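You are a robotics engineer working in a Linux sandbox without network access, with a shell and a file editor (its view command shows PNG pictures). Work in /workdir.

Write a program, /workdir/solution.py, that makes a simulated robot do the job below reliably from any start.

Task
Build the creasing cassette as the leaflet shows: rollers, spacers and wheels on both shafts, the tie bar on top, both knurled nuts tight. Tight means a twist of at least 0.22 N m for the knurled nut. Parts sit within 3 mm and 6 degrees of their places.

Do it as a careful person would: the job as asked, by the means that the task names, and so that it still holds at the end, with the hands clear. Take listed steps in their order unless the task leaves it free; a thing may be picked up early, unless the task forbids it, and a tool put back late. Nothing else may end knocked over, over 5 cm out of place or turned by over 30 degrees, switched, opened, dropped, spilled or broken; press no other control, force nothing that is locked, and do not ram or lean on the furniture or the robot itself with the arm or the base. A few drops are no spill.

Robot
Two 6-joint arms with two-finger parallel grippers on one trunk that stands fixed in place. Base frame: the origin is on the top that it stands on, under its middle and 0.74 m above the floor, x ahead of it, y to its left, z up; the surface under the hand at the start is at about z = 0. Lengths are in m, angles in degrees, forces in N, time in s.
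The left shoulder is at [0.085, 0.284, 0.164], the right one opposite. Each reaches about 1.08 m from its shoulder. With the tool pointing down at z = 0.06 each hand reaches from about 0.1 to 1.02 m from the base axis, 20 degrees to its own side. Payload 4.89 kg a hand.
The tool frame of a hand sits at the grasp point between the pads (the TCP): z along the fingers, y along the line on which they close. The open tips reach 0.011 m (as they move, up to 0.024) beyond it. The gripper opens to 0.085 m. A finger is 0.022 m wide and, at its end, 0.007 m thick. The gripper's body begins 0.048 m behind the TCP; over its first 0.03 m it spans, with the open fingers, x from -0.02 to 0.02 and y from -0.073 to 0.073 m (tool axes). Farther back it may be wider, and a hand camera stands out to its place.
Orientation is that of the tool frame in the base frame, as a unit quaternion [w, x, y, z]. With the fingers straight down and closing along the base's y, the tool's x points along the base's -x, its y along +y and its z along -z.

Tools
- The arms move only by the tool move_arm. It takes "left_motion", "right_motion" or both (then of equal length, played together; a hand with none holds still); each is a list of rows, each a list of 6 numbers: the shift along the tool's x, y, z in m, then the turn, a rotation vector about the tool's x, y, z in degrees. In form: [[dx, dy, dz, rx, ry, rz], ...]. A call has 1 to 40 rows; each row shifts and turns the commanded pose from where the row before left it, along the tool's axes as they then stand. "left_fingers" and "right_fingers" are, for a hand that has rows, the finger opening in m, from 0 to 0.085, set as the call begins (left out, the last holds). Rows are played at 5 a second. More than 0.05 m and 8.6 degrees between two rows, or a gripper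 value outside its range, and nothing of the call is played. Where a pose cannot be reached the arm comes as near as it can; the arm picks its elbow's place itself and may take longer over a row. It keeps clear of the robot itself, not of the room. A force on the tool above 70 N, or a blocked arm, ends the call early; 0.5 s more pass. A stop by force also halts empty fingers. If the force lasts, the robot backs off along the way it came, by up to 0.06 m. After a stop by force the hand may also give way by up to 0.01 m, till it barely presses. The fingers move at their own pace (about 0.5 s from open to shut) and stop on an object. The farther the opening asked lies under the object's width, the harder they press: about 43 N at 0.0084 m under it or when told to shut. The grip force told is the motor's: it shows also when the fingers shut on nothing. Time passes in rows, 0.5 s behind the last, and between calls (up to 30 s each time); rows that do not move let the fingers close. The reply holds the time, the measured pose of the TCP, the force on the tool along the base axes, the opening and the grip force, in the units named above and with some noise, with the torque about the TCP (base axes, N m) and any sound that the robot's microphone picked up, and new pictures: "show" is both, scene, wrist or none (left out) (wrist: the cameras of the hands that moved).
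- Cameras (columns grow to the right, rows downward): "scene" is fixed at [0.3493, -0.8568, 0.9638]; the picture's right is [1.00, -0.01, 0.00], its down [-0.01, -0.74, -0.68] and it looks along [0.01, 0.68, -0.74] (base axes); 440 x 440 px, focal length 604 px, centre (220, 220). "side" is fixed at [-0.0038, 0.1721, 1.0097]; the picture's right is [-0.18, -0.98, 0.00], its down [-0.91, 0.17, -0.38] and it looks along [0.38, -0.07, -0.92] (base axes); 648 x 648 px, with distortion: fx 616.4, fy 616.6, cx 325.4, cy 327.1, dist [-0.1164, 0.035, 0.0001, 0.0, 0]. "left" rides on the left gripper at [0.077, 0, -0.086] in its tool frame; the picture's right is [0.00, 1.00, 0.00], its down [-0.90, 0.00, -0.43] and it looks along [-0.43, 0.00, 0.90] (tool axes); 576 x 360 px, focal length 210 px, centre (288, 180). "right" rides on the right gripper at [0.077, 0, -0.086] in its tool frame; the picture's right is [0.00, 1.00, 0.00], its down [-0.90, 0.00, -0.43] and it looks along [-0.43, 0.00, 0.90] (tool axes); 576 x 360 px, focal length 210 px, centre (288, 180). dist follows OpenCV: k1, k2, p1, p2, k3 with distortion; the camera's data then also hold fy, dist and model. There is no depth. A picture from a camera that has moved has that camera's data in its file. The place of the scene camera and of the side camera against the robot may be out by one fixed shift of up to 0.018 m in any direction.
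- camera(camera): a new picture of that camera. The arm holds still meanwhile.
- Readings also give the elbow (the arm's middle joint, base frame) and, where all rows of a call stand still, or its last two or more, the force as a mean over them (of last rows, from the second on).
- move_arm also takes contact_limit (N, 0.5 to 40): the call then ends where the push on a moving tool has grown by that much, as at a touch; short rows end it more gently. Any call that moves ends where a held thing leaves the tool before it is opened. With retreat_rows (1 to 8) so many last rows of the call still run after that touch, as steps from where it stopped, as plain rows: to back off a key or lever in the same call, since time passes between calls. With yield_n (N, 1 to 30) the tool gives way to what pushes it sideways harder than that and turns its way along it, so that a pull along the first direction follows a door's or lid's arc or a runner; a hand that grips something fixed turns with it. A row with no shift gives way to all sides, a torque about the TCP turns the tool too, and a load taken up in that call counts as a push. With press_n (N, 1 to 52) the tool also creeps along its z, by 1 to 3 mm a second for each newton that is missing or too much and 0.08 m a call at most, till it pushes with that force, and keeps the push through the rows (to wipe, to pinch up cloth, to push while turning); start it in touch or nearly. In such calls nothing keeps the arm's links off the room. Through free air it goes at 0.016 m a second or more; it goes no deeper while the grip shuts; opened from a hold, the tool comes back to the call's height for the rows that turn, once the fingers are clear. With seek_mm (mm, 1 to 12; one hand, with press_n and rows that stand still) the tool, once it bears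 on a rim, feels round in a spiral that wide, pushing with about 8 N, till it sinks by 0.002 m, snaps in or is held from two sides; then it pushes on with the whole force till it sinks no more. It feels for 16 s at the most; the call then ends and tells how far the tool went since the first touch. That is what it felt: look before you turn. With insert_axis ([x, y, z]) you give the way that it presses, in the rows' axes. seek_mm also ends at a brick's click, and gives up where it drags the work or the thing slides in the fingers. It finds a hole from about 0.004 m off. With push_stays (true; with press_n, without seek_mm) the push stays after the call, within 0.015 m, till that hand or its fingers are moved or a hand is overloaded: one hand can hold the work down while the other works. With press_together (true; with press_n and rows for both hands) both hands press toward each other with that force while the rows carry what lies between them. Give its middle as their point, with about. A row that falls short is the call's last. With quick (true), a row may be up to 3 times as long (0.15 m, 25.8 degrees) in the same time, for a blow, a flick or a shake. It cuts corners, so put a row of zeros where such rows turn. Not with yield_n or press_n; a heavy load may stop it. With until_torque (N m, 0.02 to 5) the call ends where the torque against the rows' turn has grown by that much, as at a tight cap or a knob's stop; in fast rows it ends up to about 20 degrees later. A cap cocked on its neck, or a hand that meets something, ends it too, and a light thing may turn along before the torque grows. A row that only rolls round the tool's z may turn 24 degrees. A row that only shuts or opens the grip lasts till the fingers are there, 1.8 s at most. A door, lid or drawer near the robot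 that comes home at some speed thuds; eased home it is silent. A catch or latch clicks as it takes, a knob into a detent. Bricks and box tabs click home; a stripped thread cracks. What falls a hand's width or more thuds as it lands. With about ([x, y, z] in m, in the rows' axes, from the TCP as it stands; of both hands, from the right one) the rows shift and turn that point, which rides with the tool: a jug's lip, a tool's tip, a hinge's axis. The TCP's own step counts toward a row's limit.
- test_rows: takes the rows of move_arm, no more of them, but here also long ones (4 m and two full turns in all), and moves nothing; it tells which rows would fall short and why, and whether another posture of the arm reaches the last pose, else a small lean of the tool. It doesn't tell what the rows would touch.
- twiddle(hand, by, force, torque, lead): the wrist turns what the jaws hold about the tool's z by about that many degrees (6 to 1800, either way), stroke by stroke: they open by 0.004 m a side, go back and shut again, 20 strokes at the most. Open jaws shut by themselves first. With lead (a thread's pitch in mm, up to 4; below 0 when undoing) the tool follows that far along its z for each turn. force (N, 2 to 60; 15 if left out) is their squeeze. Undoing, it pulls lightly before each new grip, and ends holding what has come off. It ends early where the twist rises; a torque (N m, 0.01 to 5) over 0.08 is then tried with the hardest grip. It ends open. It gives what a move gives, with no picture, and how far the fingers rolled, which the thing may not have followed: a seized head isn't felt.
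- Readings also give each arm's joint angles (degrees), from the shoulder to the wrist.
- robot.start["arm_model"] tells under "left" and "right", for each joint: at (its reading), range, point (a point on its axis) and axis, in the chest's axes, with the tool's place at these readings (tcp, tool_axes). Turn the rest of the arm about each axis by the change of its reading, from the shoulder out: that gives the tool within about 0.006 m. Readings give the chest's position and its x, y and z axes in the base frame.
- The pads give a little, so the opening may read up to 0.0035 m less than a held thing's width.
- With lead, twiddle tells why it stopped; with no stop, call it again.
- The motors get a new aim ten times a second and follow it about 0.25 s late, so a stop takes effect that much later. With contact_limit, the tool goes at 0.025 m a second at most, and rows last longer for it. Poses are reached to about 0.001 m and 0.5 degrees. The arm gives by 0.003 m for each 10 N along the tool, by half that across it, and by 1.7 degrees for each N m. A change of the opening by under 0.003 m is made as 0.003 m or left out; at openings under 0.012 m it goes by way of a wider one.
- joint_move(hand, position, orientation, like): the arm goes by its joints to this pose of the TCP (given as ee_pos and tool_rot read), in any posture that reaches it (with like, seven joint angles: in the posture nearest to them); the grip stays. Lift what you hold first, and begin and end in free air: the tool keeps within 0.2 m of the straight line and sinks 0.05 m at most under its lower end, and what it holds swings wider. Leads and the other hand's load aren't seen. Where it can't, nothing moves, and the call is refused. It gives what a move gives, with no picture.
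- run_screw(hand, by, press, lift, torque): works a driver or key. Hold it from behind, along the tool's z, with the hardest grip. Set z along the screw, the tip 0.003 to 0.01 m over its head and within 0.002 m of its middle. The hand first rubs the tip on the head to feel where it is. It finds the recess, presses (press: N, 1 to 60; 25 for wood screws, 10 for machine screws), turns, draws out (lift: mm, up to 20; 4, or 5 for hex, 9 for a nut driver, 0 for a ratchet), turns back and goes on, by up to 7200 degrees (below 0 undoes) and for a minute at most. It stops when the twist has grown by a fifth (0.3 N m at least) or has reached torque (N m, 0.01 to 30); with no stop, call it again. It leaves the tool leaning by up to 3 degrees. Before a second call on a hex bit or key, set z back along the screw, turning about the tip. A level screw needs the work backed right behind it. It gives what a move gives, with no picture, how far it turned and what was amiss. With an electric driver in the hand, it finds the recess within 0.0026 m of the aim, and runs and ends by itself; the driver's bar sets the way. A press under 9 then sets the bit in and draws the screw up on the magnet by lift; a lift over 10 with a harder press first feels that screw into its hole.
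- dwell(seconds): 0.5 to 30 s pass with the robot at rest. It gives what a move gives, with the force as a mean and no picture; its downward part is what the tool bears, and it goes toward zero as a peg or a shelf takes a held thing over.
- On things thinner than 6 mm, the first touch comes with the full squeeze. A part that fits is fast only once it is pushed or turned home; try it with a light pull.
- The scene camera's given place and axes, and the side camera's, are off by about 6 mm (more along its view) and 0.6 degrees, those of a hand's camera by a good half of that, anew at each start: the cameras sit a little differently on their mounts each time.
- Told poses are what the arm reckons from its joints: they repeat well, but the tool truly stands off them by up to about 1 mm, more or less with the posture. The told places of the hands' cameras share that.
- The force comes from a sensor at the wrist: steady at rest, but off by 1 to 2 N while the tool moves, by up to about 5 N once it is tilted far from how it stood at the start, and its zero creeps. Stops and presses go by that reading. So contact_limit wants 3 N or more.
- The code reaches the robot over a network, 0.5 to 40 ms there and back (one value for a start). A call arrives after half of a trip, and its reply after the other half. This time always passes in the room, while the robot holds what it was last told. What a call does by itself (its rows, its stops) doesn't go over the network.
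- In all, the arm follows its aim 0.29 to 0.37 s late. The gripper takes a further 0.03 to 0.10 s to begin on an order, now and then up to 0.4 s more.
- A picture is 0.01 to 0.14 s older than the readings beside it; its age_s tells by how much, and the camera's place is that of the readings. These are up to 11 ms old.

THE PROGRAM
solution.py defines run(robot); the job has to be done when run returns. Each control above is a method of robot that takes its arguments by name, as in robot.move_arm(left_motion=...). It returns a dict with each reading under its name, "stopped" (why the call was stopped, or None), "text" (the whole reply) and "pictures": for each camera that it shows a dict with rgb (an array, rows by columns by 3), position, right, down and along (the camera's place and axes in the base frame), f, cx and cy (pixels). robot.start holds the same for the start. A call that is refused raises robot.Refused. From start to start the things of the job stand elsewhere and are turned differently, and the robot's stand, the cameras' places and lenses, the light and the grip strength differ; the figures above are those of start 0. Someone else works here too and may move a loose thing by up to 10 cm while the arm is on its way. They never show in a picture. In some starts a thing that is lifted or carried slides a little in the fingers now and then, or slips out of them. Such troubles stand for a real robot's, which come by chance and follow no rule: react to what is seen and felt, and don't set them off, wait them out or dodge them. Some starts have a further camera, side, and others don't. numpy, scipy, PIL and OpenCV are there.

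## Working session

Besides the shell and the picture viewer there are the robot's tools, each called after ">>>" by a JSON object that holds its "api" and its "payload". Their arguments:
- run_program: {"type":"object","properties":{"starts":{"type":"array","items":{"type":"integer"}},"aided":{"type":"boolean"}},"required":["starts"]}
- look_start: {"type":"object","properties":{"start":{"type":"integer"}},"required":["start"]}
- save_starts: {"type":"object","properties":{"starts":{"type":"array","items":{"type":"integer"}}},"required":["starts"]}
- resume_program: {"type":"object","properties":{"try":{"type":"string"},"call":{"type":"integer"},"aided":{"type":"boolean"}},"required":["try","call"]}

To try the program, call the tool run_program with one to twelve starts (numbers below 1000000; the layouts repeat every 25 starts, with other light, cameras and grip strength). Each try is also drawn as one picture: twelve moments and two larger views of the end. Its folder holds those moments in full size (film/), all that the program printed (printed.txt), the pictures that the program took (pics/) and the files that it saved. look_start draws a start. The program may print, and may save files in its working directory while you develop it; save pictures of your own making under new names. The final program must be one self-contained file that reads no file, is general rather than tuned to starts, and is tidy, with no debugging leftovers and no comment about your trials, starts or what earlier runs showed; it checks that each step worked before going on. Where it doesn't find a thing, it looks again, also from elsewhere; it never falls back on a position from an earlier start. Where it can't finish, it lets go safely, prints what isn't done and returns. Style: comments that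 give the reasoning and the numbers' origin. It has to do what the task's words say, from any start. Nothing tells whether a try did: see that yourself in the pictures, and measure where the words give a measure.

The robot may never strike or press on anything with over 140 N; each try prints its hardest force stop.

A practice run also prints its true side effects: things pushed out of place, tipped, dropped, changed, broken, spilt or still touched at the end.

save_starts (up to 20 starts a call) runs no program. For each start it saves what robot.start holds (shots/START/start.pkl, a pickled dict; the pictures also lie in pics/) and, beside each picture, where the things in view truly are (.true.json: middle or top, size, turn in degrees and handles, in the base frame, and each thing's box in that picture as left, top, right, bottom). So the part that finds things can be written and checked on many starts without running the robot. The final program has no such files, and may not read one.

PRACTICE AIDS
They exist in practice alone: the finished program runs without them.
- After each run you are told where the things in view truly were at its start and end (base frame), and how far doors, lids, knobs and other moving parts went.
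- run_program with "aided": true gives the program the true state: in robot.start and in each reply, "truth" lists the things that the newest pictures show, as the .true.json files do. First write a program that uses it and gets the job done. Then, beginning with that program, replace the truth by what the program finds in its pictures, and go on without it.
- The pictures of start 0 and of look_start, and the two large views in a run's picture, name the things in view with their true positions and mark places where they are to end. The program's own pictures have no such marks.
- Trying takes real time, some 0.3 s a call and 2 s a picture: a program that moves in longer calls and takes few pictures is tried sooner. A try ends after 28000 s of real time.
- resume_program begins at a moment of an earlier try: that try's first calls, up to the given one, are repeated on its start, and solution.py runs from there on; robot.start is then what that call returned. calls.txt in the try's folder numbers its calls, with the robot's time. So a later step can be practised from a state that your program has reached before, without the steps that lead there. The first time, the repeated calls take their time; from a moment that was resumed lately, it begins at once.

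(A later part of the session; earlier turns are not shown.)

```bash
cd /workdir && cat w/src/e_job.py; cat w/dev.py w/build.sh w/dbg.py w/ed.py w/common.py w/show.py
```

```text
# ---------------------------------------------------------------- the job

# Where each arm looks from, as (bearing toward the middle, distance of the TCP
# from its foot, tilt). Leaning back, the camera sees the bench next to the foot.
SURVEY = ((15, 0.50, 5), (-15, 0.30, 28), (25, 0.28, 28), (65, 0.32, 25))
SEARCH = ((40, 0.45, 15), (-5, 0.52, 10), (80, 0.30, 30), (5, 0.22, 35), (50, 0.20, 35))
SURVEY_Z = 0.24
LOOK_UP = 0.06    # the last look at a part is from this far above the grip
SQUEEZE = 0.010   # asking this much under a part's width gives the full grip
SPARE = 0.016     # the jaws open this much wider than a part
TOUCH = 8.0       # well above the force sensor's error in motion
ATTEMPTS = 8


@dataclass
class Grasp:
    """One way to pick up a part. Next to an arm's foot only a leaning hand gets
    there, and the tie bar may have to be taken near an end or askew."""
    arm: Arm
    part: Part
    turn: float   # the tool's yaw against the part's
    tilt: float
    along: float  # from the part's middle, along its x

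    @property
    def skew(self):
        """How far the closing jaws will turn the part."""
        return wrapped(2 * self.turn) / 2 if self.part.kind.box else 0.0

    @property
    def plain(self):
        """Whether the part can go on the shafts as it is held."""
        return not (self.tilt or self.along or self.skew)

    @property
    def opening(self):
        skew = np.radians(abs(self.skew))
        return self.part.kind.width / np.cos(skew) + 0.022 * np.tan(skew) + SPARE

    @property
    def point(self):
        return self.part.place.carry([self.along, 0, 0])

    @property
    def tool(self):
        """The pads, 0.012 back from their ends, straddle the point, with their
        lowest corners just clear of the part's underside."""
        kind, lean = self.part.kind, np.radians(self.tilt)
        height = kind.foot + 0.012 * np.cos(lean) + 0.011 * np.sin(lean)
        pads = tool_at(self.point + height * UP, self.part.place.yaw + self.turn, self.tilt)
        return Place(pads.carry([0, 0, 0.012 - tip_reach(kind.width)]), pads.axes)

    @property
    def lookout(self):
        """Drawn back and up to where the camera sees the part ahead of the fingers."""
        tool = self.tool
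        back = tool.carry([0, 0, -LOOK_UP])
        return Place(np.array([*back[:2], tool.origin[2] + LOOK_UP]), tool.axes)

    def clearance(self, room):
        points = hand_points(self.opening)
        return room(np.vstack([self.tool.carry(points), self.lookout.carry(points)]))

    def hold(self):
        """The jaws centre the part on their line and turn it square to the tool."""
        tool = self.arm.tool
        origin = self.point + turn_z(self.skew) @ (self.part.place.origin - self.point)
        seat = Place(tool.axes.T @ (origin - tool.origin) * (1, 0, 1),
                     tool_at(UP, 0, self.tilt).axes.T)
        return Hold(self.arm, self.part.kind, seat)


@dataclass
class Hold:
    """A part in the fingers, and its place in the tool's frame."""
    arm: Arm
    kind: Kind
    seat: Place

    @property
    def place(self):
        tool = self.arm.tool
        return Place(tool.carry(self.seat.origin), tool.axes @ self.seat.axes)

    def tool_for(self, point, yaw, tilt=0.0):
        """Where the tool has to be for the part's underside to be at this point."""
        axes = tool_at(point, yaw, tilt).axes
        return Place(np.array(point) - axes @ self.seat.origin, axes)


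class Job:
    def __init__(self, robot):
        self.robot = robot
        self.arms = [Arm(robot, "right"), Arm(robot, "left")]
        self.bench = Bench()
        self.hold = None
        self.failed = []  # grasps that went wrong
        self.nuts = []    # how the hand held each nut when it came tight

    def call_in(self, arm):
        """Let this arm work: the other one makes room."""
        for other in self.arms:
            if other is not arm:
                other.park()

    # ------------------------------------------------------------ looking round

    def viewpoints(self, arm, table):
        return [tool_at((*arm.foot + turn_z(arm.inward * bearing)[:2, 0] * distance, SURVEY_Z),
                        arm.inward * bearing, tilt) for bearing, distance, tilt in table]

    def views_from(self, arm, places):
        self.call_in(arm)
        for place in places:
            if arm.can_visit(place):
                arm.travel(place, fingers=0.085)
                yield arm.view()

    def survey(self):
        """Look over the bench and the plate with both hands, calibrate, and map."""
        views = {arm: list(self.views_from(arm, self.viewpoints(arm, SURVEY)))
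                 for arm in self.arms}
        rough = self.find_plate(views)
        for arm in reversed(self.arms):
            # Opposite yaws over one spot tell a shift of the camera from one of the plate.
            working = self.working_yaw(arm, rough)
            turns = ((-80, 0.19, 0), (0, 0.19, 0), (90, 0.24, 10), (90, 0.19, 0))
            close = list(self.views_from(arm, [
                tool_at((*rough.origin[:2], z), working + arm.inward * (turn - 90), tilt)
                for turn, z, tilt in turns]))
            views[arm] += close
            arm.mount = calibrate(views[arm])
            fits = [view.locate(PLATE, rough, 0.02) for view in close]
            fits = [(*place.origin[:2], place.yaw) for place, share in fits if share > 0.45]
            if not fits:
                raise Unfinished(f"the {arm.hand} camera can't make out the plate")
            x, y, yaw = np.median(fits, axis=0)
            arm.plate = lying_at((x, y), yaw)
            self.bench.plate = Part(PLATE, arm.plate, 1.0)
        for arm in self.arms:
            for view in views[arm]:
                self.bench.update(view)

    def find_plate(self, views):
        """The plate's rough place, with its x toward the robot's left."""
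        def sightings(some):
            return [(share, place) for view in some for kind, place, share in view.detect()
                    if kind is PLATE]

        found = sightings(view for arm in self.arms for view in views[arm])
        for arm in self.arms:
            if not found:
                found = sightings(self.views_from(arm, self.viewpoints(arm, SEARCH)))
        if not found:
            raise Unfinished("the base plate is nowhere in sight")
        place = max(found, key=lambda item: item[0])[1]
        return lying_at(place.origin, place.yaw % 180)

    @staticmethod
    def working_yaw(arm, plate):
        """Over the shafts the jaws close across the plate, so that no finger comes
        between the two stacks, and the camera is on the arm's own side."""
        return plate.yaw - 90 + 90 * arm.inward

    def search(self, kind):
        """Look round again until a part of this kind turns up that can be taken."""
        for table in (SURVEY, SEARCH):
            for arm in self.arms:
                for view in self.views_from(arm, self.viewpoints(arm, table)):
                    if any(part.kind is kind for part in self.bench.update(view)):
                        grasp = self.plan(kind)
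                        if grasp:
                            return grasp
        raise Unfinished(f"no {kind.name} can be found within reach")

    # ------------------------------------------------------------ taking a part

    def grasps(self, part):
        """The ways to take this part that leave room for the hand, each with its cost."""
        room = self.bench.room(without=part)
        ways = (product(np.add.outer((0, 180), (0, 20, -20, 40, -40)).flat, (0, 0.03, -0.03))
                if part.kind.box else product(range(-180, 180, 15), [0]))
        for arm, (turn, along), tilt in product(self.arms, ways, (0, 15, 25, 35, 45, 55)):
            grasp = Grasp(arm, part, turn, tilt, along)
            _, distance, _, twist, _ = arm.stance(grasp.tool)
            if not WRIST_RANGE[0] < distance < WRIST_RANGE[1] or abs(twist) > 150:
                continue
            clearance = grasp.clearance(room)
            if clearance < 0.003:
                continue
            failures = sum(other.arm is arm and other.tilt == tilt
                           and np.linalg.norm(other.point - grasp.point) < 0.02
                           and abs(wrapped(other.turn - turn)) < 40 for other in self.failed)
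            # In rough order of weight: a doubtful part, a way that has failed, having
            # to set the part down again, tight room, a long reach, a turned wrist.
            yield (10 * (not part.sure) + 4 * failures + 2 * (not grasp.plain) + tilt / 30
                   + abs(grasp.skew) / 20 + 20 * abs(along) + 200 * max(0.018 - clearance, 0)
                   + 3 * abs(distance - 0.4) + abs(twist) / 200), grasp

    def plan(self, kind):
        """The most comfortable grasp of any part of this kind that the arm can make."""
        options = [option for part in self.bench.parts if part.kind is kind and part.evidence > 0.15
                   for option in self.grasps(part)]
        tried = Counter()
        for _, grasp in sorted(options, key=lambda option: option[0]):
            arm = grasp.arm
            other_foot = next(other.foot for other in self.arms if other is not arm)
            tried[arm, grasp.part, grasp.tilt] += 1
            if (tried[arm, grasp.part, grasp.tilt] > 15  # no use to ask about every yaw
                    or np.linalg.norm(grasp.point[:2] - other_foot) < WRIST_RANGE[0]):
                continue
            self.call_in(arm)
            over_plate = tool_at(arm.plate.carry(CRUISE_Z * UP), self.working_yaw(arm, arm.plate))
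            if arm.can_visit(grasp.lookout, raised(grasp.tool, 0.035), grasp.tool,
                             *arm.route(grasp.tool, over_plate)):
                return grasp
        return None

    def take(self, kind):
        """Pick up a part of this kind; gives the grasp."""
        grasp = self.plan(kind) or self.search(kind)
        arm, part = grasp.arm, grasp.part
        self.failed.append(grasp)  # until it has worked
        arm.travel(grasp.lookout, fingers=grasp.opening)
        # Somebody may have moved the part meanwhile.
        if part not in self.bench.update(arm.view()):
            self.bench.parts = [other for other in self.bench.parts if other is not part]
            arm.travel(raised(arm.tool, 0.12), fingers=0.085)
            self.bench.update(arm.view())
            raise Setback(f"the {kind.name} isn't where it was")
        if grasp.clearance(self.bench.room(without=part)) < 0.002:
            raise Setback(f"there is no room for the fingers beside the {kind.name}")
        arm.move(raised(grasp.tool, 0.035))
        arm.move(grasp.tool, contact_limit=TOUCH)
        arm.set_fingers(kind.width - SQUEEZE)
        if not self.grips(arm, kind):
            arm.set_fingers(grasp.opening)
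            arm.move(raised(arm.tool, 0.15))
            self.bench.update(arm.view())
            raise Setback(f"the jaws missed the {kind.name}")
        self.failed.pop()
        self.bench.parts.remove(part)
        self.hold = grasp.hold()
        return grasp

    @staticmethod
    def grips(arm, kind):
        """The pads give by up to 0.0035, so a held part reads that much narrower."""
        return -0.005 < arm.gap - kind.width < 0.002

    def inspect(self):
        """Measure in a picture how the part sits in the fingers."""
        hold = self.hold
        arm, view = hold.arm, hold.arm.view()
        if not self.grips(arm, hold.kind):
            raise Setback(f"the {hold.kind.name} has left the fingers")
        place, share = view.locate(hold.kind, hold.place, 0.003)
        if share < 0.65 or np.linalg.norm(place.origin - hold.place.origin) > 0.002:
            # It has slid between the pads, or turned about their line. Its depth then
            # has to come from its size in the picture, which is less exact.
            line = np.arange(-0.015, 0.0151, 0.0005)
            shifts = np.stack(np.meshgrid(line, [0.0], line), -1).reshape(-1, 3)
            place, share = view.fit(hold.kind, view.best_shift(hold.kind, hold.place, shifts),
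                                    (0, 1, 2, 4))
            if share < FOUND or place.axes[2, 2] < np.cos(np.radians(4)):
                raise Setback(f"the {hold.kind.name} has tipped in the fingers")
        tool = arm.tool
        hold.seat = Place(tool.axes.T @ (place.origin - tool.origin) * (1, 0, 1), hold.seat.axes)

    def set_down(self):
        """Put the held part on a free spot where the hand can take it upright."""
        hold = self.hold
        arm, room = hold.arm, self.bench.room()
        tilt = np.degrees(np.arctan2(hold.seat.axes[0, 2], -hold.seat.axes[2, 2]))
        opening = hold.kind.width + SPARE
        body = np.vstack([outline(hold.kind)[0] * (1.15, 1.15, 0), [[0, 0, 0]]])
        options = []
        for bearing, distance in product(range(-10, 75, 3), np.arange(0.29, 0.48, 0.015)):
            spot = lying_at(arm.foot + turn_z(arm.inward * bearing)[:2, 0] * distance,
                            arm.inward * bearing)
            tool = hold.tool_for(spot.origin, spot.yaw, tilt)
            clearance = room(np.vstack([spot.carry(body), tool.carry(hand_points(opening))]))
            away = np.linalg.norm(spot.origin[:2] - arm.tool.origin[:2])
            if clearance > 0.004:
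                options.append((away - 20 * min(clearance, 0.03), spot, tool))
        for _, spot, tool in sorted(options, key=lambda option: option[0])[:30]:
            if arm.can_visit(tool):
                break
        else:
            raise Unfinished(f"there is no free spot for the {hold.kind.name}")
        arm.travel(raised(tool, 0.035))
        arm.play(rows_through([arm.tool, raised(tool, -0.001)]) + STILL, contact_limit=TOUCH)
        self.let_go()
        self.bench.parts.append(Part(hold.kind, spot, 1.0))

    def let_go(self):
        self.hold.arm.set_fingers(self.hold.kind.width + SPARE)
        self.hold = None

    # ------------------------------------------------------------ building

    def fetch(self, kind, offset):
        """Bring a part upright over the spot at this offset along the plate.
        Gives a function for the tool's place with the part at a given height there."""
        while not self.take(kind).plain:
            self.set_down()
        hold = self.hold
        arm = hold.arm

        def tool_with_part_at(z):
            return hold.tool_for(arm.plate.carry([offset, 0, z]), self.working_yaw(arm, arm.plate))

        arm.travel(tool_with_part_at(TIP_Z + 0.035))
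        self.inspect()
        arm.move(tool_with_part_at(TIP_Z + 0.005))
        return tool_with_part_at

    def feel_on(self, width_mm):
        """Press down lightly and feel round for the hole. Gives the part's height."""
        self.hold.arm.play(STILL * 3, press_n=TOUCH, seek_mm=width_mm)
        return self.hold.place.origin[2]

    def stack(self, kind, offset, seat_z):
        """Thread a roller, spacer or wheel on a shaft."""
        tool_with_part_at = self.fetch(kind, offset)
        arm = self.hold.arm
        # The bore clears the stud by 0.004 all round, but the shaft by only a few tenths.
        arm.move(tool_with_part_at(SHOULDER_Z + 0.003), contact_limit=TOUCH)
        if self.feel_on(4) > SHOULDER_Z - 0.012:
            raise Setback(f"the {kind.name} didn't go on the shaft")
        # The hand can go no deeper than its palm on the stud: the part slides the rest.
        self.let_go()
        arm.move(raised(arm.tool, 0.19 - arm.tool.origin[2]), fingers=0.085)
        self.bench.update(arm.view())

    def tie(self):
        """Lay the tie bar over both studs."""
        self.fetch(BAR, 0)
        arm = self.hold.arm
        if abs(self.feel_on(4) - SHOULDER_Z) > 0.002:
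            raise Setback("the tie bar didn't go down over the studs")
        self.let_go()
        arm.move(raised(arm.tool, 0.05))

    def screw(self, offset):
        """Start a nut on its stud, run it down and tighten it."""
        self.fetch(NUT, offset)
        if self.feel_on(3) > TIP_Z - 0.003:
            raise Setback("the nut didn't go on the stud")
        hold, self.hold = self.hold, None
        self.tighten(hold)
        self.nuts.append((hold, hold.arm.tool))
        hold.arm.move(raised(hold.arm.tool, 0.05))

    def tighten(self, hold):
        """Turn the nut between the jaws until it is down on the tie bar and tight."""
        arm, seat_z = hold.arm, SHOULDER_Z + BAR.height
        for _ in range(8):
            # The hand follows the thread. Where the pads slip it gets ahead of the
            # nut, so it is never let go more than one turn below the nut's seat.
            left = hold.place.origin[2] - seat_z
            if left < -0.001:
                arm.move(raised(arm.tool, -left))
            turns = max(left, 0) * 1000 / PITCH_MM + 1
            arm.reply = self.robot.twiddle(hand=arm.hand, by=min(360 * turns, 1800),
                                           lead=PITCH_MM, torque=NUT_TORQUE)
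            if "rose to the torque" in (arm.reply["stopped"] or ""):
                if hold.place.origin[2] > seat_z + 0.003:
                    raise Unfinished("a nut binds before it is down")
                return
        raise Unfinished("a nut doesn't come tight")

    def check_nuts(self):
        """Try both nuts once more, now that the tie bar is clamped at both ends."""
        for hold, tool in self.nuts:
            arm = hold.arm
            self.call_in(arm)
            arm.travel(raised(tool, 0.025), fingers=NUT.width + SPARE)
            arm.move(tool, contact_limit=TOUCH)
            self.tighten(hold)
            arm.move(raised(arm.tool, 0.05))

    def recover(self):
        """Get back to empty hands, high up, after a setback."""
        if self.hold:
            arm = self.hold.arm
            arm.move(raised(arm.tool, max(CRUISE_Z - arm.tool.origin[2], 0)))
            if arm.gap > self.hold.kind.width - SQUEEZE + 0.002:
                self.set_down()
            self.hold = None

    def attempt(self, step, *arguments):
        for _ in range(ATTEMPTS):
            try:
                self.recover()
                return step(*arguments)
            except Setback as setback:
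                print(f"Trying again: {setback}")
        raise Unfinished("a step failed again and again")

    def steps(self):
        """The leaflet's steps, as (words, method, arguments)."""
        offsets = dict(zip(SIDES, (SPACING / 2, -SPACING / 2)))
        steps, z = [("survey of the bench", self.survey, ())], COLLAR_Z
        for layer in LAYERS:
            steps += [(f"{kind.name} on the {side} shaft", self.stack, (kind, offsets[side], z))
                      for side, kind in zip(SIDES, layer)]
            z += layer[0].height
        steps.append(("tie bar", self.tie, ()))
        steps += [(f"{side} nut", self.screw, (offsets[side],)) for side in SIDES]
        return steps + [("check of both nuts", self.check_nuts, ())]


def run(robot):
    job = Job(robot)
    steps = job.steps()
    try:
        while steps:
            words, step, arguments = steps[0]
            job.attempt(step, *arguments)
            print(f"Done: {words}")
            steps.pop(0)
    except Unfinished as reason:
        print(f"Stopped, as {reason}. Not done: " + ", ".join(words for words, *_ in steps))
    for arm in job.arms:
        arm.park()


# ================= DEV ONLY
import pickle as _pk, traceback as _tb, time as _tm
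np.set_printoptions(precision=4, suppress=True, linewidth=200)
_LOG = []
class _Spy:
    def __init__(s, r): s._r = r; s.n = 0; s.out = open('trace.txt', 'w'); s.tag = ''
    def say(s, *a): print(*a, file=s.out, flush=True)
    def __getattr__(s, name):
        f = getattr(s._r, name)
        if name in ('start', 'Refused'): return f
        def g(**k):
            s.n += 1
            who = [x.name for x in _tb.extract_stack()[:-1] if x.name not in ('g', 'play', 'w', '<module>', 'run', '_run', 'attempt', '_run_code', '_run_module_as_main')][-4:]
            r = f(**k)
            if name == 'camera':
                c = k['camera']; _LOG.append(('/'.join(who[-2:]), c, r['pictures'][c], {'mount': _JOB.arms[c == 'left'].mount, 'tool': (_JOB.arms[c == 'left'].tool.origin, _JOB.arms[c == 'left'].tool.axes)}))
                s.say(s.n, 'PIC', len(_LOG) - 1, c, '/'.join(who))
            elif name == 'test_rows':
                if not r['text'].startswith('every'): s.say(s.n, 'TEST', list(k)[0], r['text'][28:130].replace('\n', ' '))
            else:
                h = k.get('hand') or ('left' if 'left_motion' in k else 'right')
                o = {a: (len(b) if 'motion' in a else round(b, 4) if isinstance(b, float) else b) for a, b in k.items()}
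                extra = [l for l in r['text'].split('\n') if 'sound' in l or 'rolled' in l or 'heard' in l or 'microph' in l]
                s.say(s.n, '/'.join(who), list(o.values()), 't', r['clock'], r[h + '_ee_pos'], 'F', r[h + '_wrist_force'], 'gap', r[h + '_finger_gap'], r[h + '_grip_force'], (r['stopped'] or '').split('; the commanded')[0], extra or '', {a: b for a, b in r.items() if a not in s._r.start and a not in ('fingers rolled', 'strokes') and 'mean' not in a} or '')
            return r
        return g
def _wrap(cls, name, show):
    f = getattr(cls, name)
    def w(self, *a, **k):
        r = f(self, *a, **k); _SPY.say('   >>', name, show(self, r, *a)); return r
    setattr(cls, name, w)
_wrap(Job, 'survey', lambda j, r: '\n'.join([f'{a.hand} mount {a.mount} plate {a.plate.origin} {a.plate.yaw:.2f}' for a in j.arms] + [f'      {p.kind.name} {p.place.origin} {p.evidence:.2f}' for p in j.bench.parts]))
_wrap(Job, 'plan', lambda j, g, k: g and f'{k.name} {g.arm.hand} {g.part.place.origin} turn {g.turn:.0f} tilt {g.tilt} along {g.along} clear {g.clearance(j.bench.room(g.part)):.4f}')
_wrap(Job, 'take', lambda j, g, k: f'seat {j.hold.seat.origin}')
_wrap(Job, 'inspect', lambda j, r: f'seat {j.hold.seat.origin}')
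_wrap(Job, 'feel_on', lambda j, r, *a: f'{j.hold.arm.hand} {j.hold.kind.name} on plate {(j.hold.place.origin - j.hold.arm.plate.origin) @ j.hold.arm.plate.axes}')
_init = Job.__init__
def _i(self, robot):
    global _JOB
    _JOB = self; _init(self, robot)
Job.__init__ = _i
_print = print
def print(*a, **k):
    _print(*a, **k) if ('file' in k or not str(a[0]).startswith('Done')) else None
    if 'file' not in k: _SPY.say('##', *a)
_run = run
def run(robot):
    global _SPY
    _SPY = _Spy(robot); t0 = _tm.time()
    try: _run(_SPY)
    finally:
        _pk.dump(_LOG, open('log.pkl', 'wb'))
        try: _pk.dump({'bare': _JOB.bench.bare, 'h': _JOB.bench.heights()}, open('map.pkl', 'wb'))
        except Exception: pass
        _print('calls', _SPY.n, 'pics', len(_LOG), 'real', round(_tm.time() - t0))
#!/bin/sh
cd /workdir/w
cat src/a_head.py src/b_vision.py src/c_bench.py src/d_arm.py src/e_job.py > ../solution.py
[ "$1" = dev ] && cat dev.py >> ../solution.py
python3 -c "import ast;ast.parse(open('/workdir/solution.py').read())" && wc -l ../solution.py
import sys,time,dataclasses
from common import *
exec(open('src/a_head.py').read()+open('src/b_vision.py').read()+open('src/c_bench.py').read()+open('src/d_arm.py').read()+open('src/e_job.py').read())
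np.set_printoptions(precision=4,suppress=True,linewidth=200)
def load(run):
    L=pickle.load(open(glob.glob(f'/workdir/runs/{run}*')[0]+'/log.pkl','rb')); return L
def view(L,i): return View(L[i][2],L[i][3]['mount'])
def draw(v,items,k=3,crop=None):
    im=cv2.resize(v.picture['rgb'],None,fx=k,fy=k,interpolation=cv2.INTER_CUBIC).copy()
    for kind,place in items:
        for u in v.project(place.carry(outline(kind)[0])): cv2.circle(im,tuple(np.rint((u+.5)*k-.5).astype(int).tolist()),1,(255,0,255),-1)
    if crop: x,y,w,h=[c*k for c in crop]; im=im[y:y+h,x:x+w]
    return im
def sub(f,*pairs):
    s=open('/workdir/w/src/'+f).read()
    for a,b in zip(pairs[::2],pairs[1::2]):
        assert s.count(a)==1,(s.count(a),a)
        s=s.replace(a,b)
    open('/workdir/w/src/'+f,'w').write(s)
import pickle, json, numpy as np, cv2, glob, os
def truth(s):
    things={}
    for c in ['side','scene','left','right']:
        f=f'/workdir/shots/{s}/pics/000_{c}.true.json'
        if not os.path.exists(f): continue
        for x in json.load(open(f))['things']: things[(x['name'],tuple(x['centre']))]=x
    return list(things.values())
def start(s): return pickle.load(open(f'/workdir/shots/{s}/start.pkl','rb'))
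def proj(c,P):
    d=np.asarray(P,float)-np.asarray(c['position'])
    z=d@np.asarray(c['along']); x=d@np.asarray(c['right'])/z; y=d@np.asarray(c['down'])/z
    if 'dist' in c:
        k1,k2,p1,p2,k3=c['dist']; r2=x*x+y*y; g=1+k1*r2+k2*r2*r2+k3*r2**3
        x,y=x*g+2*p1*x*y+p2*(r2+2*x*x), y*g+p1*(r2+2*y*y)+2*p2*x*y
    return np.stack([c['cx']+c['f']*x, c['cy']+c.get('fy',c['f'])*y],-1)
def zoom(img,x0,y0,w,h,k=6,grid=10):
    z=cv2.resize(img[y0:y0+h,x0:x0+w],None,fx=k,fy=k,interpolation=cv2.INTER_CUBIC).copy()
    if grid:
        for x in range((x0//grid+1)*grid,x0+w,grid):
            X=int((x-x0)*k); cv2.line(z,(X,0),(X,8),(0,255,255)); 
            if x%(2*grid)==0: cv2.putText(z,str(x),(X-12,20),0,.4,(0,255,255))
        for y in range((y0//grid+1)*grid,y0+h,grid):
            Y=int((y-y0)*k); cv2.line(z,(0,Y),(8,Y),(0,255,255)); cv2.putText(z,str(y),(10,Y+4),0,.4,(0,255,255))
    return z
def save(n,im): cv2.imwrite(f'/workdir/w/{n}.png',np.ascontiguousarray(im[...,::-1]))
def tile(ims,cols):
    h=max(i.shape[0] for i in ims); w=max(i.shape[1] for i in ims)
    ims=[np.pad(i,((0,h-i.shape[0]),(0,w-i.shape[1]),(0,0))) for i in ims]
    while len(ims)%cols: ims.append(ims[0]*0)
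    return np.vstack([np.hstack(ims[i:i+cols]) for i in range(0,len(ims),cols)])
import sys
from common import *
run=sorted(glob.glob('/workdir/runs/*'))[-1] if sys.argv[1]=='-' else '/workdir/runs/'+sys.argv[1]
L=pickle.load(open(run+'/log.pkl','rb'))
idx=eval(sys.argv[2]) if len(sys.argv)>2 else range(len(L))
k=float(sys.argv[3]) if len(sys.argv)>3 else 1
cols=int(sys.argv[4]) if len(sys.argv)>4 else 3
ims=[]
for i in idx:
    im=cv2.resize(L[i][2]['rgb'],None,fx=k,fy=k,interpolation=cv2.INTER_CUBIC if k>1 else cv2.INTER_AREA).copy()
    cv2.putText(im,f'{i} {L[i][0]}',(5,20),0,.6,(0,255,255),2); ims.append(im)
save('v',tile(ims,cols))
```

```bash
cd /workdir && ls runs | tail -20 && grep -n "twiddle\|tighten" runs/017_start4/trace.txt | cut -c1-420 | head -30
```

```text
013_start3
013_start8
014_start0
015_start1
015_start10
015_start17
015_start8
016_start8
017_start11
017_start14
017_start15
017_start19
017_start2
017_start21
017_start3
017_start4
017_start5
017_start6
017_start8
017_start9
355:296 screw/tighten ['right', 1800, 1.5, 0.35] t 688.0 [0.3749, 0.1192, 0.1678] F [-0.2, -0.5, -0.1] gap 0.0423 0.1  ['fingers rolled: 1090.0'] 
356:297 screw/tighten ['right', np.float64(1609.7185), 1.5, 0.35] t 749.3 [0.3751, 0.1191, 0.1647] F [-0.3, -0.5, -0.4] gap 0.0423 0.0  ['fingers rolled: 900.0'] 
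357:298 screw/tighten ['right', np.float64(867.1731), 1.5, 0.35] t 810.9 [0.3741, 0.1195, 0.1633] F [-0.4, -0.3, -0.2] gap 0.043 0.2  ['fingers rolled: 720.0'] 
358:299 screw/tighten ['right', np.float64(531.0065), 1.5, 0.35] t 847.1 [0.3751, 0.1187, 0.1634] F [-0.3, -0.3, 0.2] gap 0.0444 0.0 it turns too hard, or the strokes slip, at about 0.33 N m ['fingers rolled: 239.0'] 
359:300 screw/tighten ['right', np.float64(551.3203), 1.5, 0.35] t 891.1 [0.3748, 0.1189, 0.1625] F [-0.5, -0.8, 0.3] gap 0.0441 0.1  ['fingers rolled: 551.0'] 
360:301 screw/tighten ['right', 360.0, 1.5, 0.35] t 933.0 [0.3748, 0.1191, 0.1621] F [-0.2, -0.7, 0.2] gap 0.0441 0.1  ['fingers rolled: 360.0'] 
361:302 screw/tighten ['right', 360.0, 1.5, 0.35] t 955.1 [0.3754, 0.1185, 0.161] F [-0.2, -0.5, 0.1] gap 0.0444 0.0  ['fingers rolled: 360.0'] 
362:303 screw/tighten/move [2] t 956.1 [0.3755, 0.1186, 0.1619] F [-0.4, -0.7, 0.1] gap 0.0444 0.1   {"right joints allow a turn about the tool's z of": [100.0, -240.0]}
363:304 screw/tighten ['right', 360.0, 1.5, 0.35] t 987.2 [0.3755, 0.1185, 0.1614] F [-0.4, -0.8, -0.3] gap 0.0444 0.0  ['fingers rolled: 360.0'] 
```

View /workdir/start0/pics/000_scene.png

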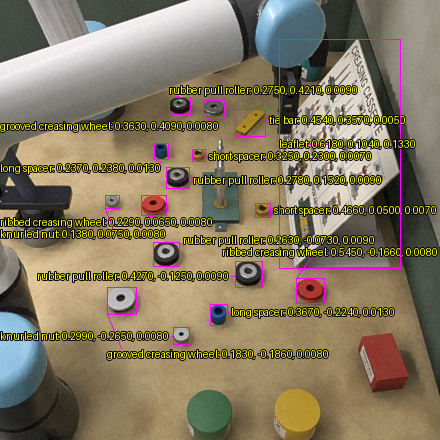

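```bash
cd /workdir && for s in 9 21 15 2 5 8 11 14 19; do echo "== $s"; grep "tighten" runs/017_start$s/trace.txt | sed 's/np.float64//; s/{.*//' | cut -c1-260 | awk '{ $1=""; print }' | sed 's/F \[[^]]*\]//' ; grep -m1 "take/set_fingers" runs/017_start$s/trace.txt | sed 's/{.*//' | grep -o "gap.*"; done
```

```text
== 9
 screw/tighten ['left', (1464.867), 1.5, 0.35] t 682.2 [0.375, 0.1185, 0.1651]  gap 0.0425 0.1 ['fingers rolled: 980.0']
 screw/tighten ['left', (937.1598), 1.5, 0.35] t 743.9 [0.3746, 0.1179, 0.1611]  gap 0.0425 0.0 ['fingers rolled: 900.0']
 screw/tighten/move [2] t 745.0 [0.3746, 0.1177, 0.1632]  gap 0.0425 0.3
 screw/tighten ['left', 360.0, 1.5, 0.35] t 773.4 [0.3754, 0.1186, 0.1617]  gap 0.0432 0.0 ['fingers rolled: 360.0']
 screw/tighten ['left', 360.0, 1.5, 0.35] t 812.8 [0.3753, 0.1186, 0.1604]  gap 0.0445 0.1 ['fingers rolled: 360.0']
 screw/tighten/move [2] t 813.9 [0.3753, 0.1184, 0.1623]  gap 0.0445 0.1
 screw/tighten ['left', 360.0, 1.5, 0.35] t 844.7 [0.375, 0.1184, 0.1614]  gap 0.0445 0.1 ['fingers rolled: 360.0']
 screw/tighten/move [2] t 845.8 [0.375, 0.1185, 0.1624]  gap 0.0445 0.1
 screw/tighten ['left', 360.0, 1.5, 0.35] t 886.0 [0.3755, 0.1185, 0.1621]  gap 0.0445 0.1 ['fingers rolled: 360.0']
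 screw/tighten ['left', 360.0, 1.5, 0.35] t 926.9 [0.3749, 0.1195, 0.1613]  gap 0.0445 0.1 ['fingers rolled: 360.0']
 screw/tighten/move [2] t 928.0 [0.3748, 0.1194, 0.1622]  gap 0.0445 0.1
 screw/tighten ['left', 360.0, 1.5, 0.35] t 965.6 [0.3752, 0.1179, 0.1616]  gap 0.0439 0.1 it turns too hard, or the strokes slip, at about 0.28 N m ['fingers rolled: 264.0']
gap 0.0524 17.8   
== 21
 screw/tighten ['right', 1800, 1.5, 0.35] t 618.7 [0.3743, 0.118, 0.1656]  gap 0.0441 0.1 ['fingers rolled: 1090.0']
 screw/tighten ['right', (1177.0704), 1.5, 0.35] t 680.1 [0.3749, 0.1182, 0.1614]  gap 0.0441 0.0 ['fingers rolled: 900.0']
 screw/tighten ['right', 360.0, 1.5, 0.35] t 719.2 [0.3754, 0.118, 0.1607]  gap 0.0441 0.2 ['fingers rolled: 360.0']
 screw/tighten/move [2] t 720.2 [0.3757, 0.1181, 0.1627]  gap 0.0441 0.1
 screw/tighten ['right', 360.0, 1.5, 0.35] t 748.2 [0.3741, 0.1182, 0.1617]  gap 0.0437 0.1 the twist at the wrist rose to the torque asked for ['fingers rolled: 188.0']
 screw/tighten ['left', 1800, 1.5, 0.35] t 838.1 [0.3741, 0.061, 0.1656]  gap 0.0437 0.0 ['fingers rolled: 990.0']
 screw/tighten ['left', (1032.4718), 1.5, 0.35] t 899.2 [0.3748, 0.0613, 0.1623]  gap 0.0425 0.0 ['fingers rolled: 900.0']
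 screw/tighten ['left', 360.0, 1.5, 0.35] t 927.7 [0.3749, 0.0611, 0.1609]  gap 0.0433 0.1 ['fingers rolled: 360.0']
 screw/tighten/move [2] t 928.7 [0.3748, 0.061, 0.1628]  gap 0.0433 0.1
 screw/tighten ['left', 360.0, 1.5, 0.35] t 959.4 [0.3745, 0.0609, 0.1622]  gap 0.0441 0.0 ['fingers rolled: 360.0']
 screw/tighten ['left', 360.0, 1.5, 0.35] t 1007.8 [0.3746, 0.0616, 0.161]  gap 0.0437 0.1 the twist at the wrist rose to the torque asked for ['fingers rolled: 260.0']
 check_nuts/tighten ['right', 360.0, 1.5, 0.35] t 1071.4 [0.375, 0.1183, 0.1608]  gap 0.0429 0.1 ['fingers rolled: 360.0']
 check_nuts/tighten/move [2] t 1072.4 [0.375, 0.1184, 0.1619]  gap 0.0429 0.0
 check_nuts/tighten ['right', 360.0, 1.5, 0.35] t 1095.7 [0.3752, 0.1181, 0.1611]  gap 0.0429 0.1 ['fingers rolled: 360.0']
 check_nuts/tighten/move [2] t 1096.8 [0.3752, 0.1182, 0.1621]  gap 0.0429 0.0
 check_nuts/tighten ['right', 360.0, 1.5, 0.35] t 1145.3 [0.3756, 0.1186, 0.1613]  gap 0.0429 0.0 ['fingers rolled: 360.0']
 check_nuts/tighten ['right', 360.0, 1.5, 0.35] t 1175.4 [0.3748, 0.1184, 0.1603]  gap 0.0429 0.0 ['fingers rolled: 360.0']
 check_nuts/tighten/move [2] t 1176.4 [0.3748, 0.1185, 0.1623]  gap 0.0429 0.0
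 check_nuts/tighten ['right', 360.0, 1.5, 0.35] t 1206.4 [0.3755, 0.1181, 0.1619]  gap 0.0433 0.0 ['fingers rolled: 360.0']
 check_nuts/tighten ['right', 360.0, 1.5, 0.35] t 1238.3 [0.3742, 0.1192, 0.1609]  gap 0.0433 0.1 ['fingers rolled: 360.0']
 check_nuts/tighten/move [2] t 1239.3 [0.3744, 0.1191, 0.1621]  gap 0.0433 0.2
 check_nuts/tighten ['right', 360.0, 1.5, 0.35] t 1278.7 [0.3749, 0.1184, 0.1612]  gap 0.0441 0.1 ['fingers rolled: 360.0']
 check_nuts/tighten ['right', 360.0, 1.5, 0.35] t 1314.5 [0.3749, 0.1183, 0.161]  gap 0.0441 0.1 the twist at the wrist rose to the torque asked for ['fingers rolled: 163.0']
 check_nuts/tighten/move [2] t 1329.0 [0.3748, 0.062, 0.1626]  gap 0.0437 0.2
 check_nuts/tighten ['left', 360.0, 1.5, 0.35] t 1351.7 [0.3749, 0.0609, 0.1624]  gap 0.0425 0.0 ['fingers rolled: 360.0']
 check_nuts/tighten ['left', 360.0, 1.5, 0.35] t 1394.4 [0.3748, 0.0608, 0.1606]  gap 0.0425 0.0 ['fingers rolled: 360.0']
 check_nuts/tighten/move [2] t 1395.5 [0.3749, 0.0606, 0.1627]  gap 0.0425 0.1
 check_nuts/tighten ['left', 360.0, 1.5, 0.35] t 1442.6 [0.3751, 0.0611, 0.1611]  gap 0.0425 0.1 the twist at the wrist rose to the torque asked for ['fingers rolled: 287.0']
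gap 0.0523 20.7   
== 15
 screw/tighten ['right', 1800, 1.5, 0.35] t 693.4 [0.3747, 0.1177, 0.1668]  gap 0.0425 0.1 ['fingers rolled: 1090.0']
 screw/tighten ['right', (1439.0344), 1.5, 0.35] t 755.6 [0.3748, 0.1183, 0.1628]  gap 0.0425 0.0 ['fingers rolled: 900.0']
 screw/tighten ['right', (479.8906), 1.5, 0.35] t 822.7 [0.3745, 0.1187, 0.1614]  gap 0.0432 0.0 ['fingers rolled: 480.0']
 screw/tighten ['right', 360.0, 1.5, 0.35] t 835.8 [0.3745, 0.119, 0.1614]  gap 0.0436 0.1 the twist at the wrist rose to the torque asked for ['fingers rolled: 16.0']
 screw/tighten ['right', 1800, 1.5, 0.35] t 930.2 [0.3749, 0.0615, 0.1648]  gap 0.0436 0.1 ['fingers rolled: 1100.0']
 screw/tighten ['right', (888.0184), 1.5, 0.35] t 991.8 [0.3749, 0.0617, 0.1622]  gap 0.0436 0.1 ['fingers rolled: 888.0']
 screw/tighten ['right', 360.0, 1.5, 0.35] t 1027.6 [0.3753, 0.0618, 0.1613]  gap 0.0428 0.1 the twist at the wrist rose to the torque asked for ['fingers rolled: 227.0']
 check_nuts/tighten ['right', 360.0, 1.5, 0.35] t 1046.5 [0.3743, 0.1194, 0.1616]  gap 0.0428 0.0 the twist at the wrist rose to the torque asked for ['fingers rolled: 8.0']
 check_nuts/tighten/move [2] t 1054.5 [0.3749, 0.0617, 0.1623]  gap 0.0457 0.0
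 check_nuts/tighten ['right', 360.0, 1.5, 0.35] t 1111.7 [0.3757, 0.061, 0.1619]  gap 0.0425 0.1 ['fingers rolled: 360.0']
 check_nuts/tighten ['right', 360.0, 1.5, 0.35] t 1140.7 [0.3746, 0.0612, 0.1609]  gap 0.0425 0.0 the twist at the wrist rose to the torque asked for ['fingers rolled: 299.0']
gap 0.0529 22.4   
== 2
 screw/tighten ['right', 1800, 1.5, 0.35] t 648.4 [0.3749, 0.1182, 0.1664]  gap 0.0435 0.0 ['fingers rolled: 1090.0']
 screw/tighten ['right', (1274.0577), 1.5, 0.35] t 711.1 [0.3753, 0.1185, 0.1646]  gap 0.0435 0.0 ['fingers rolled: 900.0']
 screw/tighten ['right', (842.0734), 1.5, 0.35] t 746.7 [0.3752, 0.1181, 0.1637]  gap 0.0428 0.1 the twist at the wrist rose to the torque asked for ['fingers rolled: 246.0']
 screw/tighten ['right', 1800, 1.5, 0.35] t 835.1 [0.3749, 0.0615, 0.1677]  gap 0.044 0.2 ['fingers rolled: 1100.0']
 screw/tighten ['right', (1607.2947), 1.5, 0.35] t 897.8 [0.375, 0.0612, 0.1642]  gap 0.0435 0.0 ['fingers rolled: 900.0']
 screw/tighten ['right', (768.6376), 1.5, 0.35] t 924.3 [0.375, 0.0611, 0.1635]  gap 0.0428 0.0 the twist at the wrist rose to the torque asked for ['fingers rolled: 146.0']
 check_nuts/tighten ['right', (623.6288), 1.5, 0.35] t 985.8 [0.3752, 0.1185, 0.1637]  gap 0.0428 0.1 the twist at the wrist rose to the torque asked for ['fingers rolled: 266.0']
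 check_nuts/tighten ['right', (552.4814), 1.5, 0.35] t 1044.8 [0.3748, 0.0615, 0.1624]  gap 0.0424 0.1 the twist at the wrist rose to the torque asked for ['fingers rolled: 375.0']
gap 0.0528 24.7   
== 5
 screw/tighten ['right', 1800, 1.5, 0.35] t 653.7 [0.3748, 0.1183, 0.167]  gap 0.0423 0.1 ['fingers rolled: 1090.0']
 screw/tighten ['right', (1396.3829), 1.5, 0.35] t 713.3 [0.375, 0.1185, 0.1628]  gap 0.0423 0.1 ['fingers rolled: 900.0']
 screw/tighten ['right', (384.606), 1.5, 0.35] t 746.7 [0.3754, 0.1184, 0.1616]  gap 0.0429 0.0 the twist at the wrist rose to the torque asked for ['fingers rolled: 131.0']
 screw/tighten ['right', 1800, 1.5, 0.35] t 831.5 [0.3741, 0.0619, 0.1664]  gap 0.0423 0.0 ['fingers rolled: 1100.0']
 screw/tighten ['right', (1320.6423), 1.5, 0.35] t 891.0 [0.3748, 0.0611, 0.1638]  gap 0.0423 0.0 ['fingers rolled: 900.0']
 screw/tighten ['right', (697.1945), 1.5, 0.35] t 939.0 [0.3745, 0.0621, 0.1625]  gap 0.0429 0.1 the twist at the wrist rose to the torque asked for ['fingers rolled: 298.0']
 check_nuts/tighten/move [2] t 947.7 [0.3753, 0.1186, 0.1637]  gap 0.0455 0.0
 check_nuts/tighten ['right', 360.0, 1.5, 0.35] t 986.1 [0.3754, 0.118, 0.1628]  gap 0.0435 0.1 the twist at the wrist rose to the torque asked for ['fingers rolled: 152.0']
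 check_nuts/tighten ['right', (457.4207), 1.5, 0.35] t 1037.5 [0.3751, 0.062, 0.1618]  gap 0.0435 0.0 the twist at the wrist rose to the torque asked for ['fingers rolled: 155.0']
gap 0.0528 26.1   
== 8
 screw/tighten ['right', 1800, 1.5, 0.35] t 660.9 [0.3755, 0.1187, 0.1669]  gap 0.0424 0.1 ['fingers rolled: 1090.0']
 screw/tighten ['right', (1367.9477), 1.5, 0.35] t 722.3 [0.3751, 0.1181, 0.1651]  gap 0.0424 0.0 ['fingers rolled: 900.0']
 screw/tighten ['right', (936.0888), 1.5, 0.35] t 746.0 [0.3749, 0.1187, 0.1643]  gap 0.0424 0.1 the twist at the wrist rose to the torque asked for ['fingers rolled: 129.0']
 screw/tighten ['right', 1800, 1.5, 0.35] t 831.3 [0.3751, 0.0615, 0.1666]  gap 0.0424 0.0 ['fingers rolled: 1100.0']
 screw/tighten ['right', (1199.5957), 1.5, 0.35] t 890.9 [0.3755, 0.0614, 0.1634]  gap 0.0424 0.1 ['fingers rolled: 900.0']
 screw/tighten ['right', (432.2741), 1.5, 0.35] t 915.5 [0.3752, 0.0616, 0.1623]  gap 0.0424 0.0 the twist at the wrist rose to the torque asked for ['fingers rolled: 130.0']
 check_nuts/tighten ['right', (576.6717), 1.5, 0.35] t 932.8 [0.3751, 0.1188, 0.1638]  gap 0.0424 0.0 the twist at the wrist rose to the torque asked for ['fingers rolled: 1.0']
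 check_nuts/tighten/move [2] t 939.3 [0.3753, 0.0615, 0.1628]  gap 0.0452 0.0
 check_nuts/tighten ['right', 360.0, 1.5, 0.35] t 950.4 [0.3752, 0.0614, 0.1628]  gap 0.0424 0.1 the twist at the wrist rose to the torque asked for ['fingers rolled: 0.0']
gap 0.0512 35.4   
== 11
 screw/tighten ['right', 1800, 1.5, 0.35] t 735.0 [0.3757, 0.1178, 0.1658]  gap 0.0424 0.1 ['fingers rolled: 1090.0']
 screw/tighten ['right', (1103.4849), 1.5, 0.35] t 797.3 [0.3759, 0.1177, 0.1624]  gap 0.0424 0.1 ['fingers rolled: 910.0']
 screw/tighten ['right', 360.0, 1.5, 0.35] t 821.8 [0.3758, 0.118, 0.162]  gap 0.0424 0.0 the twist at the wrist rose to the torque asked for ['fingers rolled: 126.0']
 screw/tighten ['right', 1800, 1.5, 0.35] t 944.9 [0.3755, 0.0612, 0.1659]  gap 0.0432 0.1 ['fingers rolled: 1100.0']
 screw/tighten ['right', (1177.9769), 1.5, 0.35] t 1007.3 [0.3757, 0.061, 0.1633]  gap 0.0424 0.0 ['fingers rolled: 900.0']
 screw/tighten ['right', (553.209), 1.5, 0.35] t 1032.1 [0.3758, 0.0611, 0.1625]  gap 0.0424 0.0 the twist at the wrist rose to the torque asked for ['fingers rolled: 126.0']
 check_nuts/tighten ['right', (383.7387), 1.5, 0.35] t 1050.0 [0.376, 0.1178, 0.1629]  gap 0.0424 0.1 the twist at the wrist rose to the torque asked for ['fingers rolled: 0.0']
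 check_nuts/tighten ['right', (457.5091), 1.5, 0.35] t 1068.1 [0.3754, 0.0616, 0.163]  gap 0.0424 0.0 the twist at the wrist rose to the torque asked for ['fingers rolled: 0.0']
gap 0.0529 33.7   
== 14
 screw/tighten ['left', 1800, 1.5, 0.35] t 608.0 [0.3754, 0.1188, 0.1668]  gap 0.0432 0.0 ['fingers rolled: 990.0']
 screw/tighten ['left', (1367.6495), 1.5, 0.35] t 667.8 [0.3751, 0.1184, 0.1626]  gap 0.0422 0.1 ['fingers rolled: 900.0']
 screw/tighten ['left', 360.0, 1.5, 0.35] t 702.1 [0.3749, 0.1187, 0.161]  gap 0.0422 0.1 the twist at the wrist rose to the torque asked for ['fingers rolled: 281.0']
 screw/tighten ['right', 1800, 1.5, 0.35] t 790.1 [0.3752, 0.061, 0.168]  gap 0.0422 0.1 ['fingers rolled: 1100.0']
 screw/tighten ['right', (1608.1334), 1.5, 0.35] t 849.9 [0.3749, 0.0616, 0.165]  gap 0.0422 0.0 ['fingers rolled: 900.0']
 screw/tighten ['right', (888.68), 1.5, 0.35] t 874.1 [0.3746, 0.0618, 0.1641]  gap 0.0422 0.0 the twist at the wrist rose to the torque asked for ['fingers rolled: 130.0']
 check_nuts/tighten/move [2] t 888.1 [0.3746, 0.1186, 0.1621]  gap 0.0452 0.1
 check_nuts/tighten ['left', 360.0, 1.5, 0.35] t 899.5 [0.3747, 0.1186, 0.1621]  gap 0.0422 0.0 the twist at the wrist rose to the torque asked for ['fingers rolled: 1.0']
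 check_nuts/tighten ['right', (744.4522), 1.5, 0.35] t 924.1 [0.3745, 0.0619, 0.1645]  gap 0.0422 0.1 the twist at the wrist rose to the torque asked for ['fingers rolled: 0.0']
gap 0.0525 30.4   
== 19
 screw/tighten ['right', 1800, 1.5, 0.35] t 691.3 [0.375, 0.1191, 0.1673]  gap 0.0424 0.1 ['fingers rolled: 1090.0']
 screw/tighten ['right', (1610.0583), 1.5, 0.35] t 750.5 [0.375, 0.1187, 0.1643]  gap 0.0424 0.1 ['fingers rolled: 900.0']
 screw/tighten ['right', (890.682), 1.5, 0.35] t 774.5 [0.3748, 0.1187, 0.1638]  gap 0.0424 0.1 the twist at the wrist rose to the torque asked for ['fingers rolled: 130.0']
 screw/tighten ['left', 1800, 1.5, 0.35] t 865.6 [0.3754, 0.0615, 0.1671]  gap 0.044 0.0 ['fingers rolled: 990.0']
 screw/tighten ['left', (1320.7161), 1.5, 0.35] t 926.0 [0.3754, 0.0612, 0.163]  gap 0.044 0.0 ['fingers rolled: 900.0']
 screw/tighten ['left', 360.0, 1.5, 0.35] t 964.4 [0.3748, 0.0617, 0.1623]  gap 0.0436 0.0 ['fingers rolled: 360.0']
 screw/tighten ['left', 360.0, 1.5, 0.35] t 975.9 [0.3749, 0.0617, 0.1621]  gap 0.0432 0.2 the twist at the wrist rose to the torque asked for ['fingers rolled: 0.0']
 check_nuts/tighten ['right', (983.8853), 1.5, 0.35] t 1000.3 [0.3748, 0.1186, 0.165]  gap 0.0424 0.1 the twist at the wrist rose to the torque asked for ['fingers rolled: 0.0']
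 check_nuts/tighten ['left', 360.0, 1.5, 0.35] t 1058.7 [0.3746, 0.0613, 0.162]  gap 0.0424 0.0 the twist at the wrist rose to the torque asked for ['fingers rolled: 212.0']
gap 0.052 27.8   
```

```bash
cd /workdir && ls runs/017_start4; cat runs/017_start4/printed.txt | tail; tail -5 runs/017_start4/calls.txt; grep -n "twiddle" runs/017_start4/calls.txt | head -3
```

```text
calls.txt
film
film.png
log.pkl
map.pkl
pics
printed.txt
solution.py
trace.txt
Stopped, as a nut doesn't come tight. Not done: left nut, right nut, check of both nuts
calls 306 pics 59 real 996
302 955.1 s twiddle
303 956.1 s move_arm
304 987.2 s twiddle
305 992.0 s move_arm
306 993.0 s move_arm
296:296 688.0 s twiddle
297:297 749.3 s twiddle
298:298 810.9 s twiddle
```

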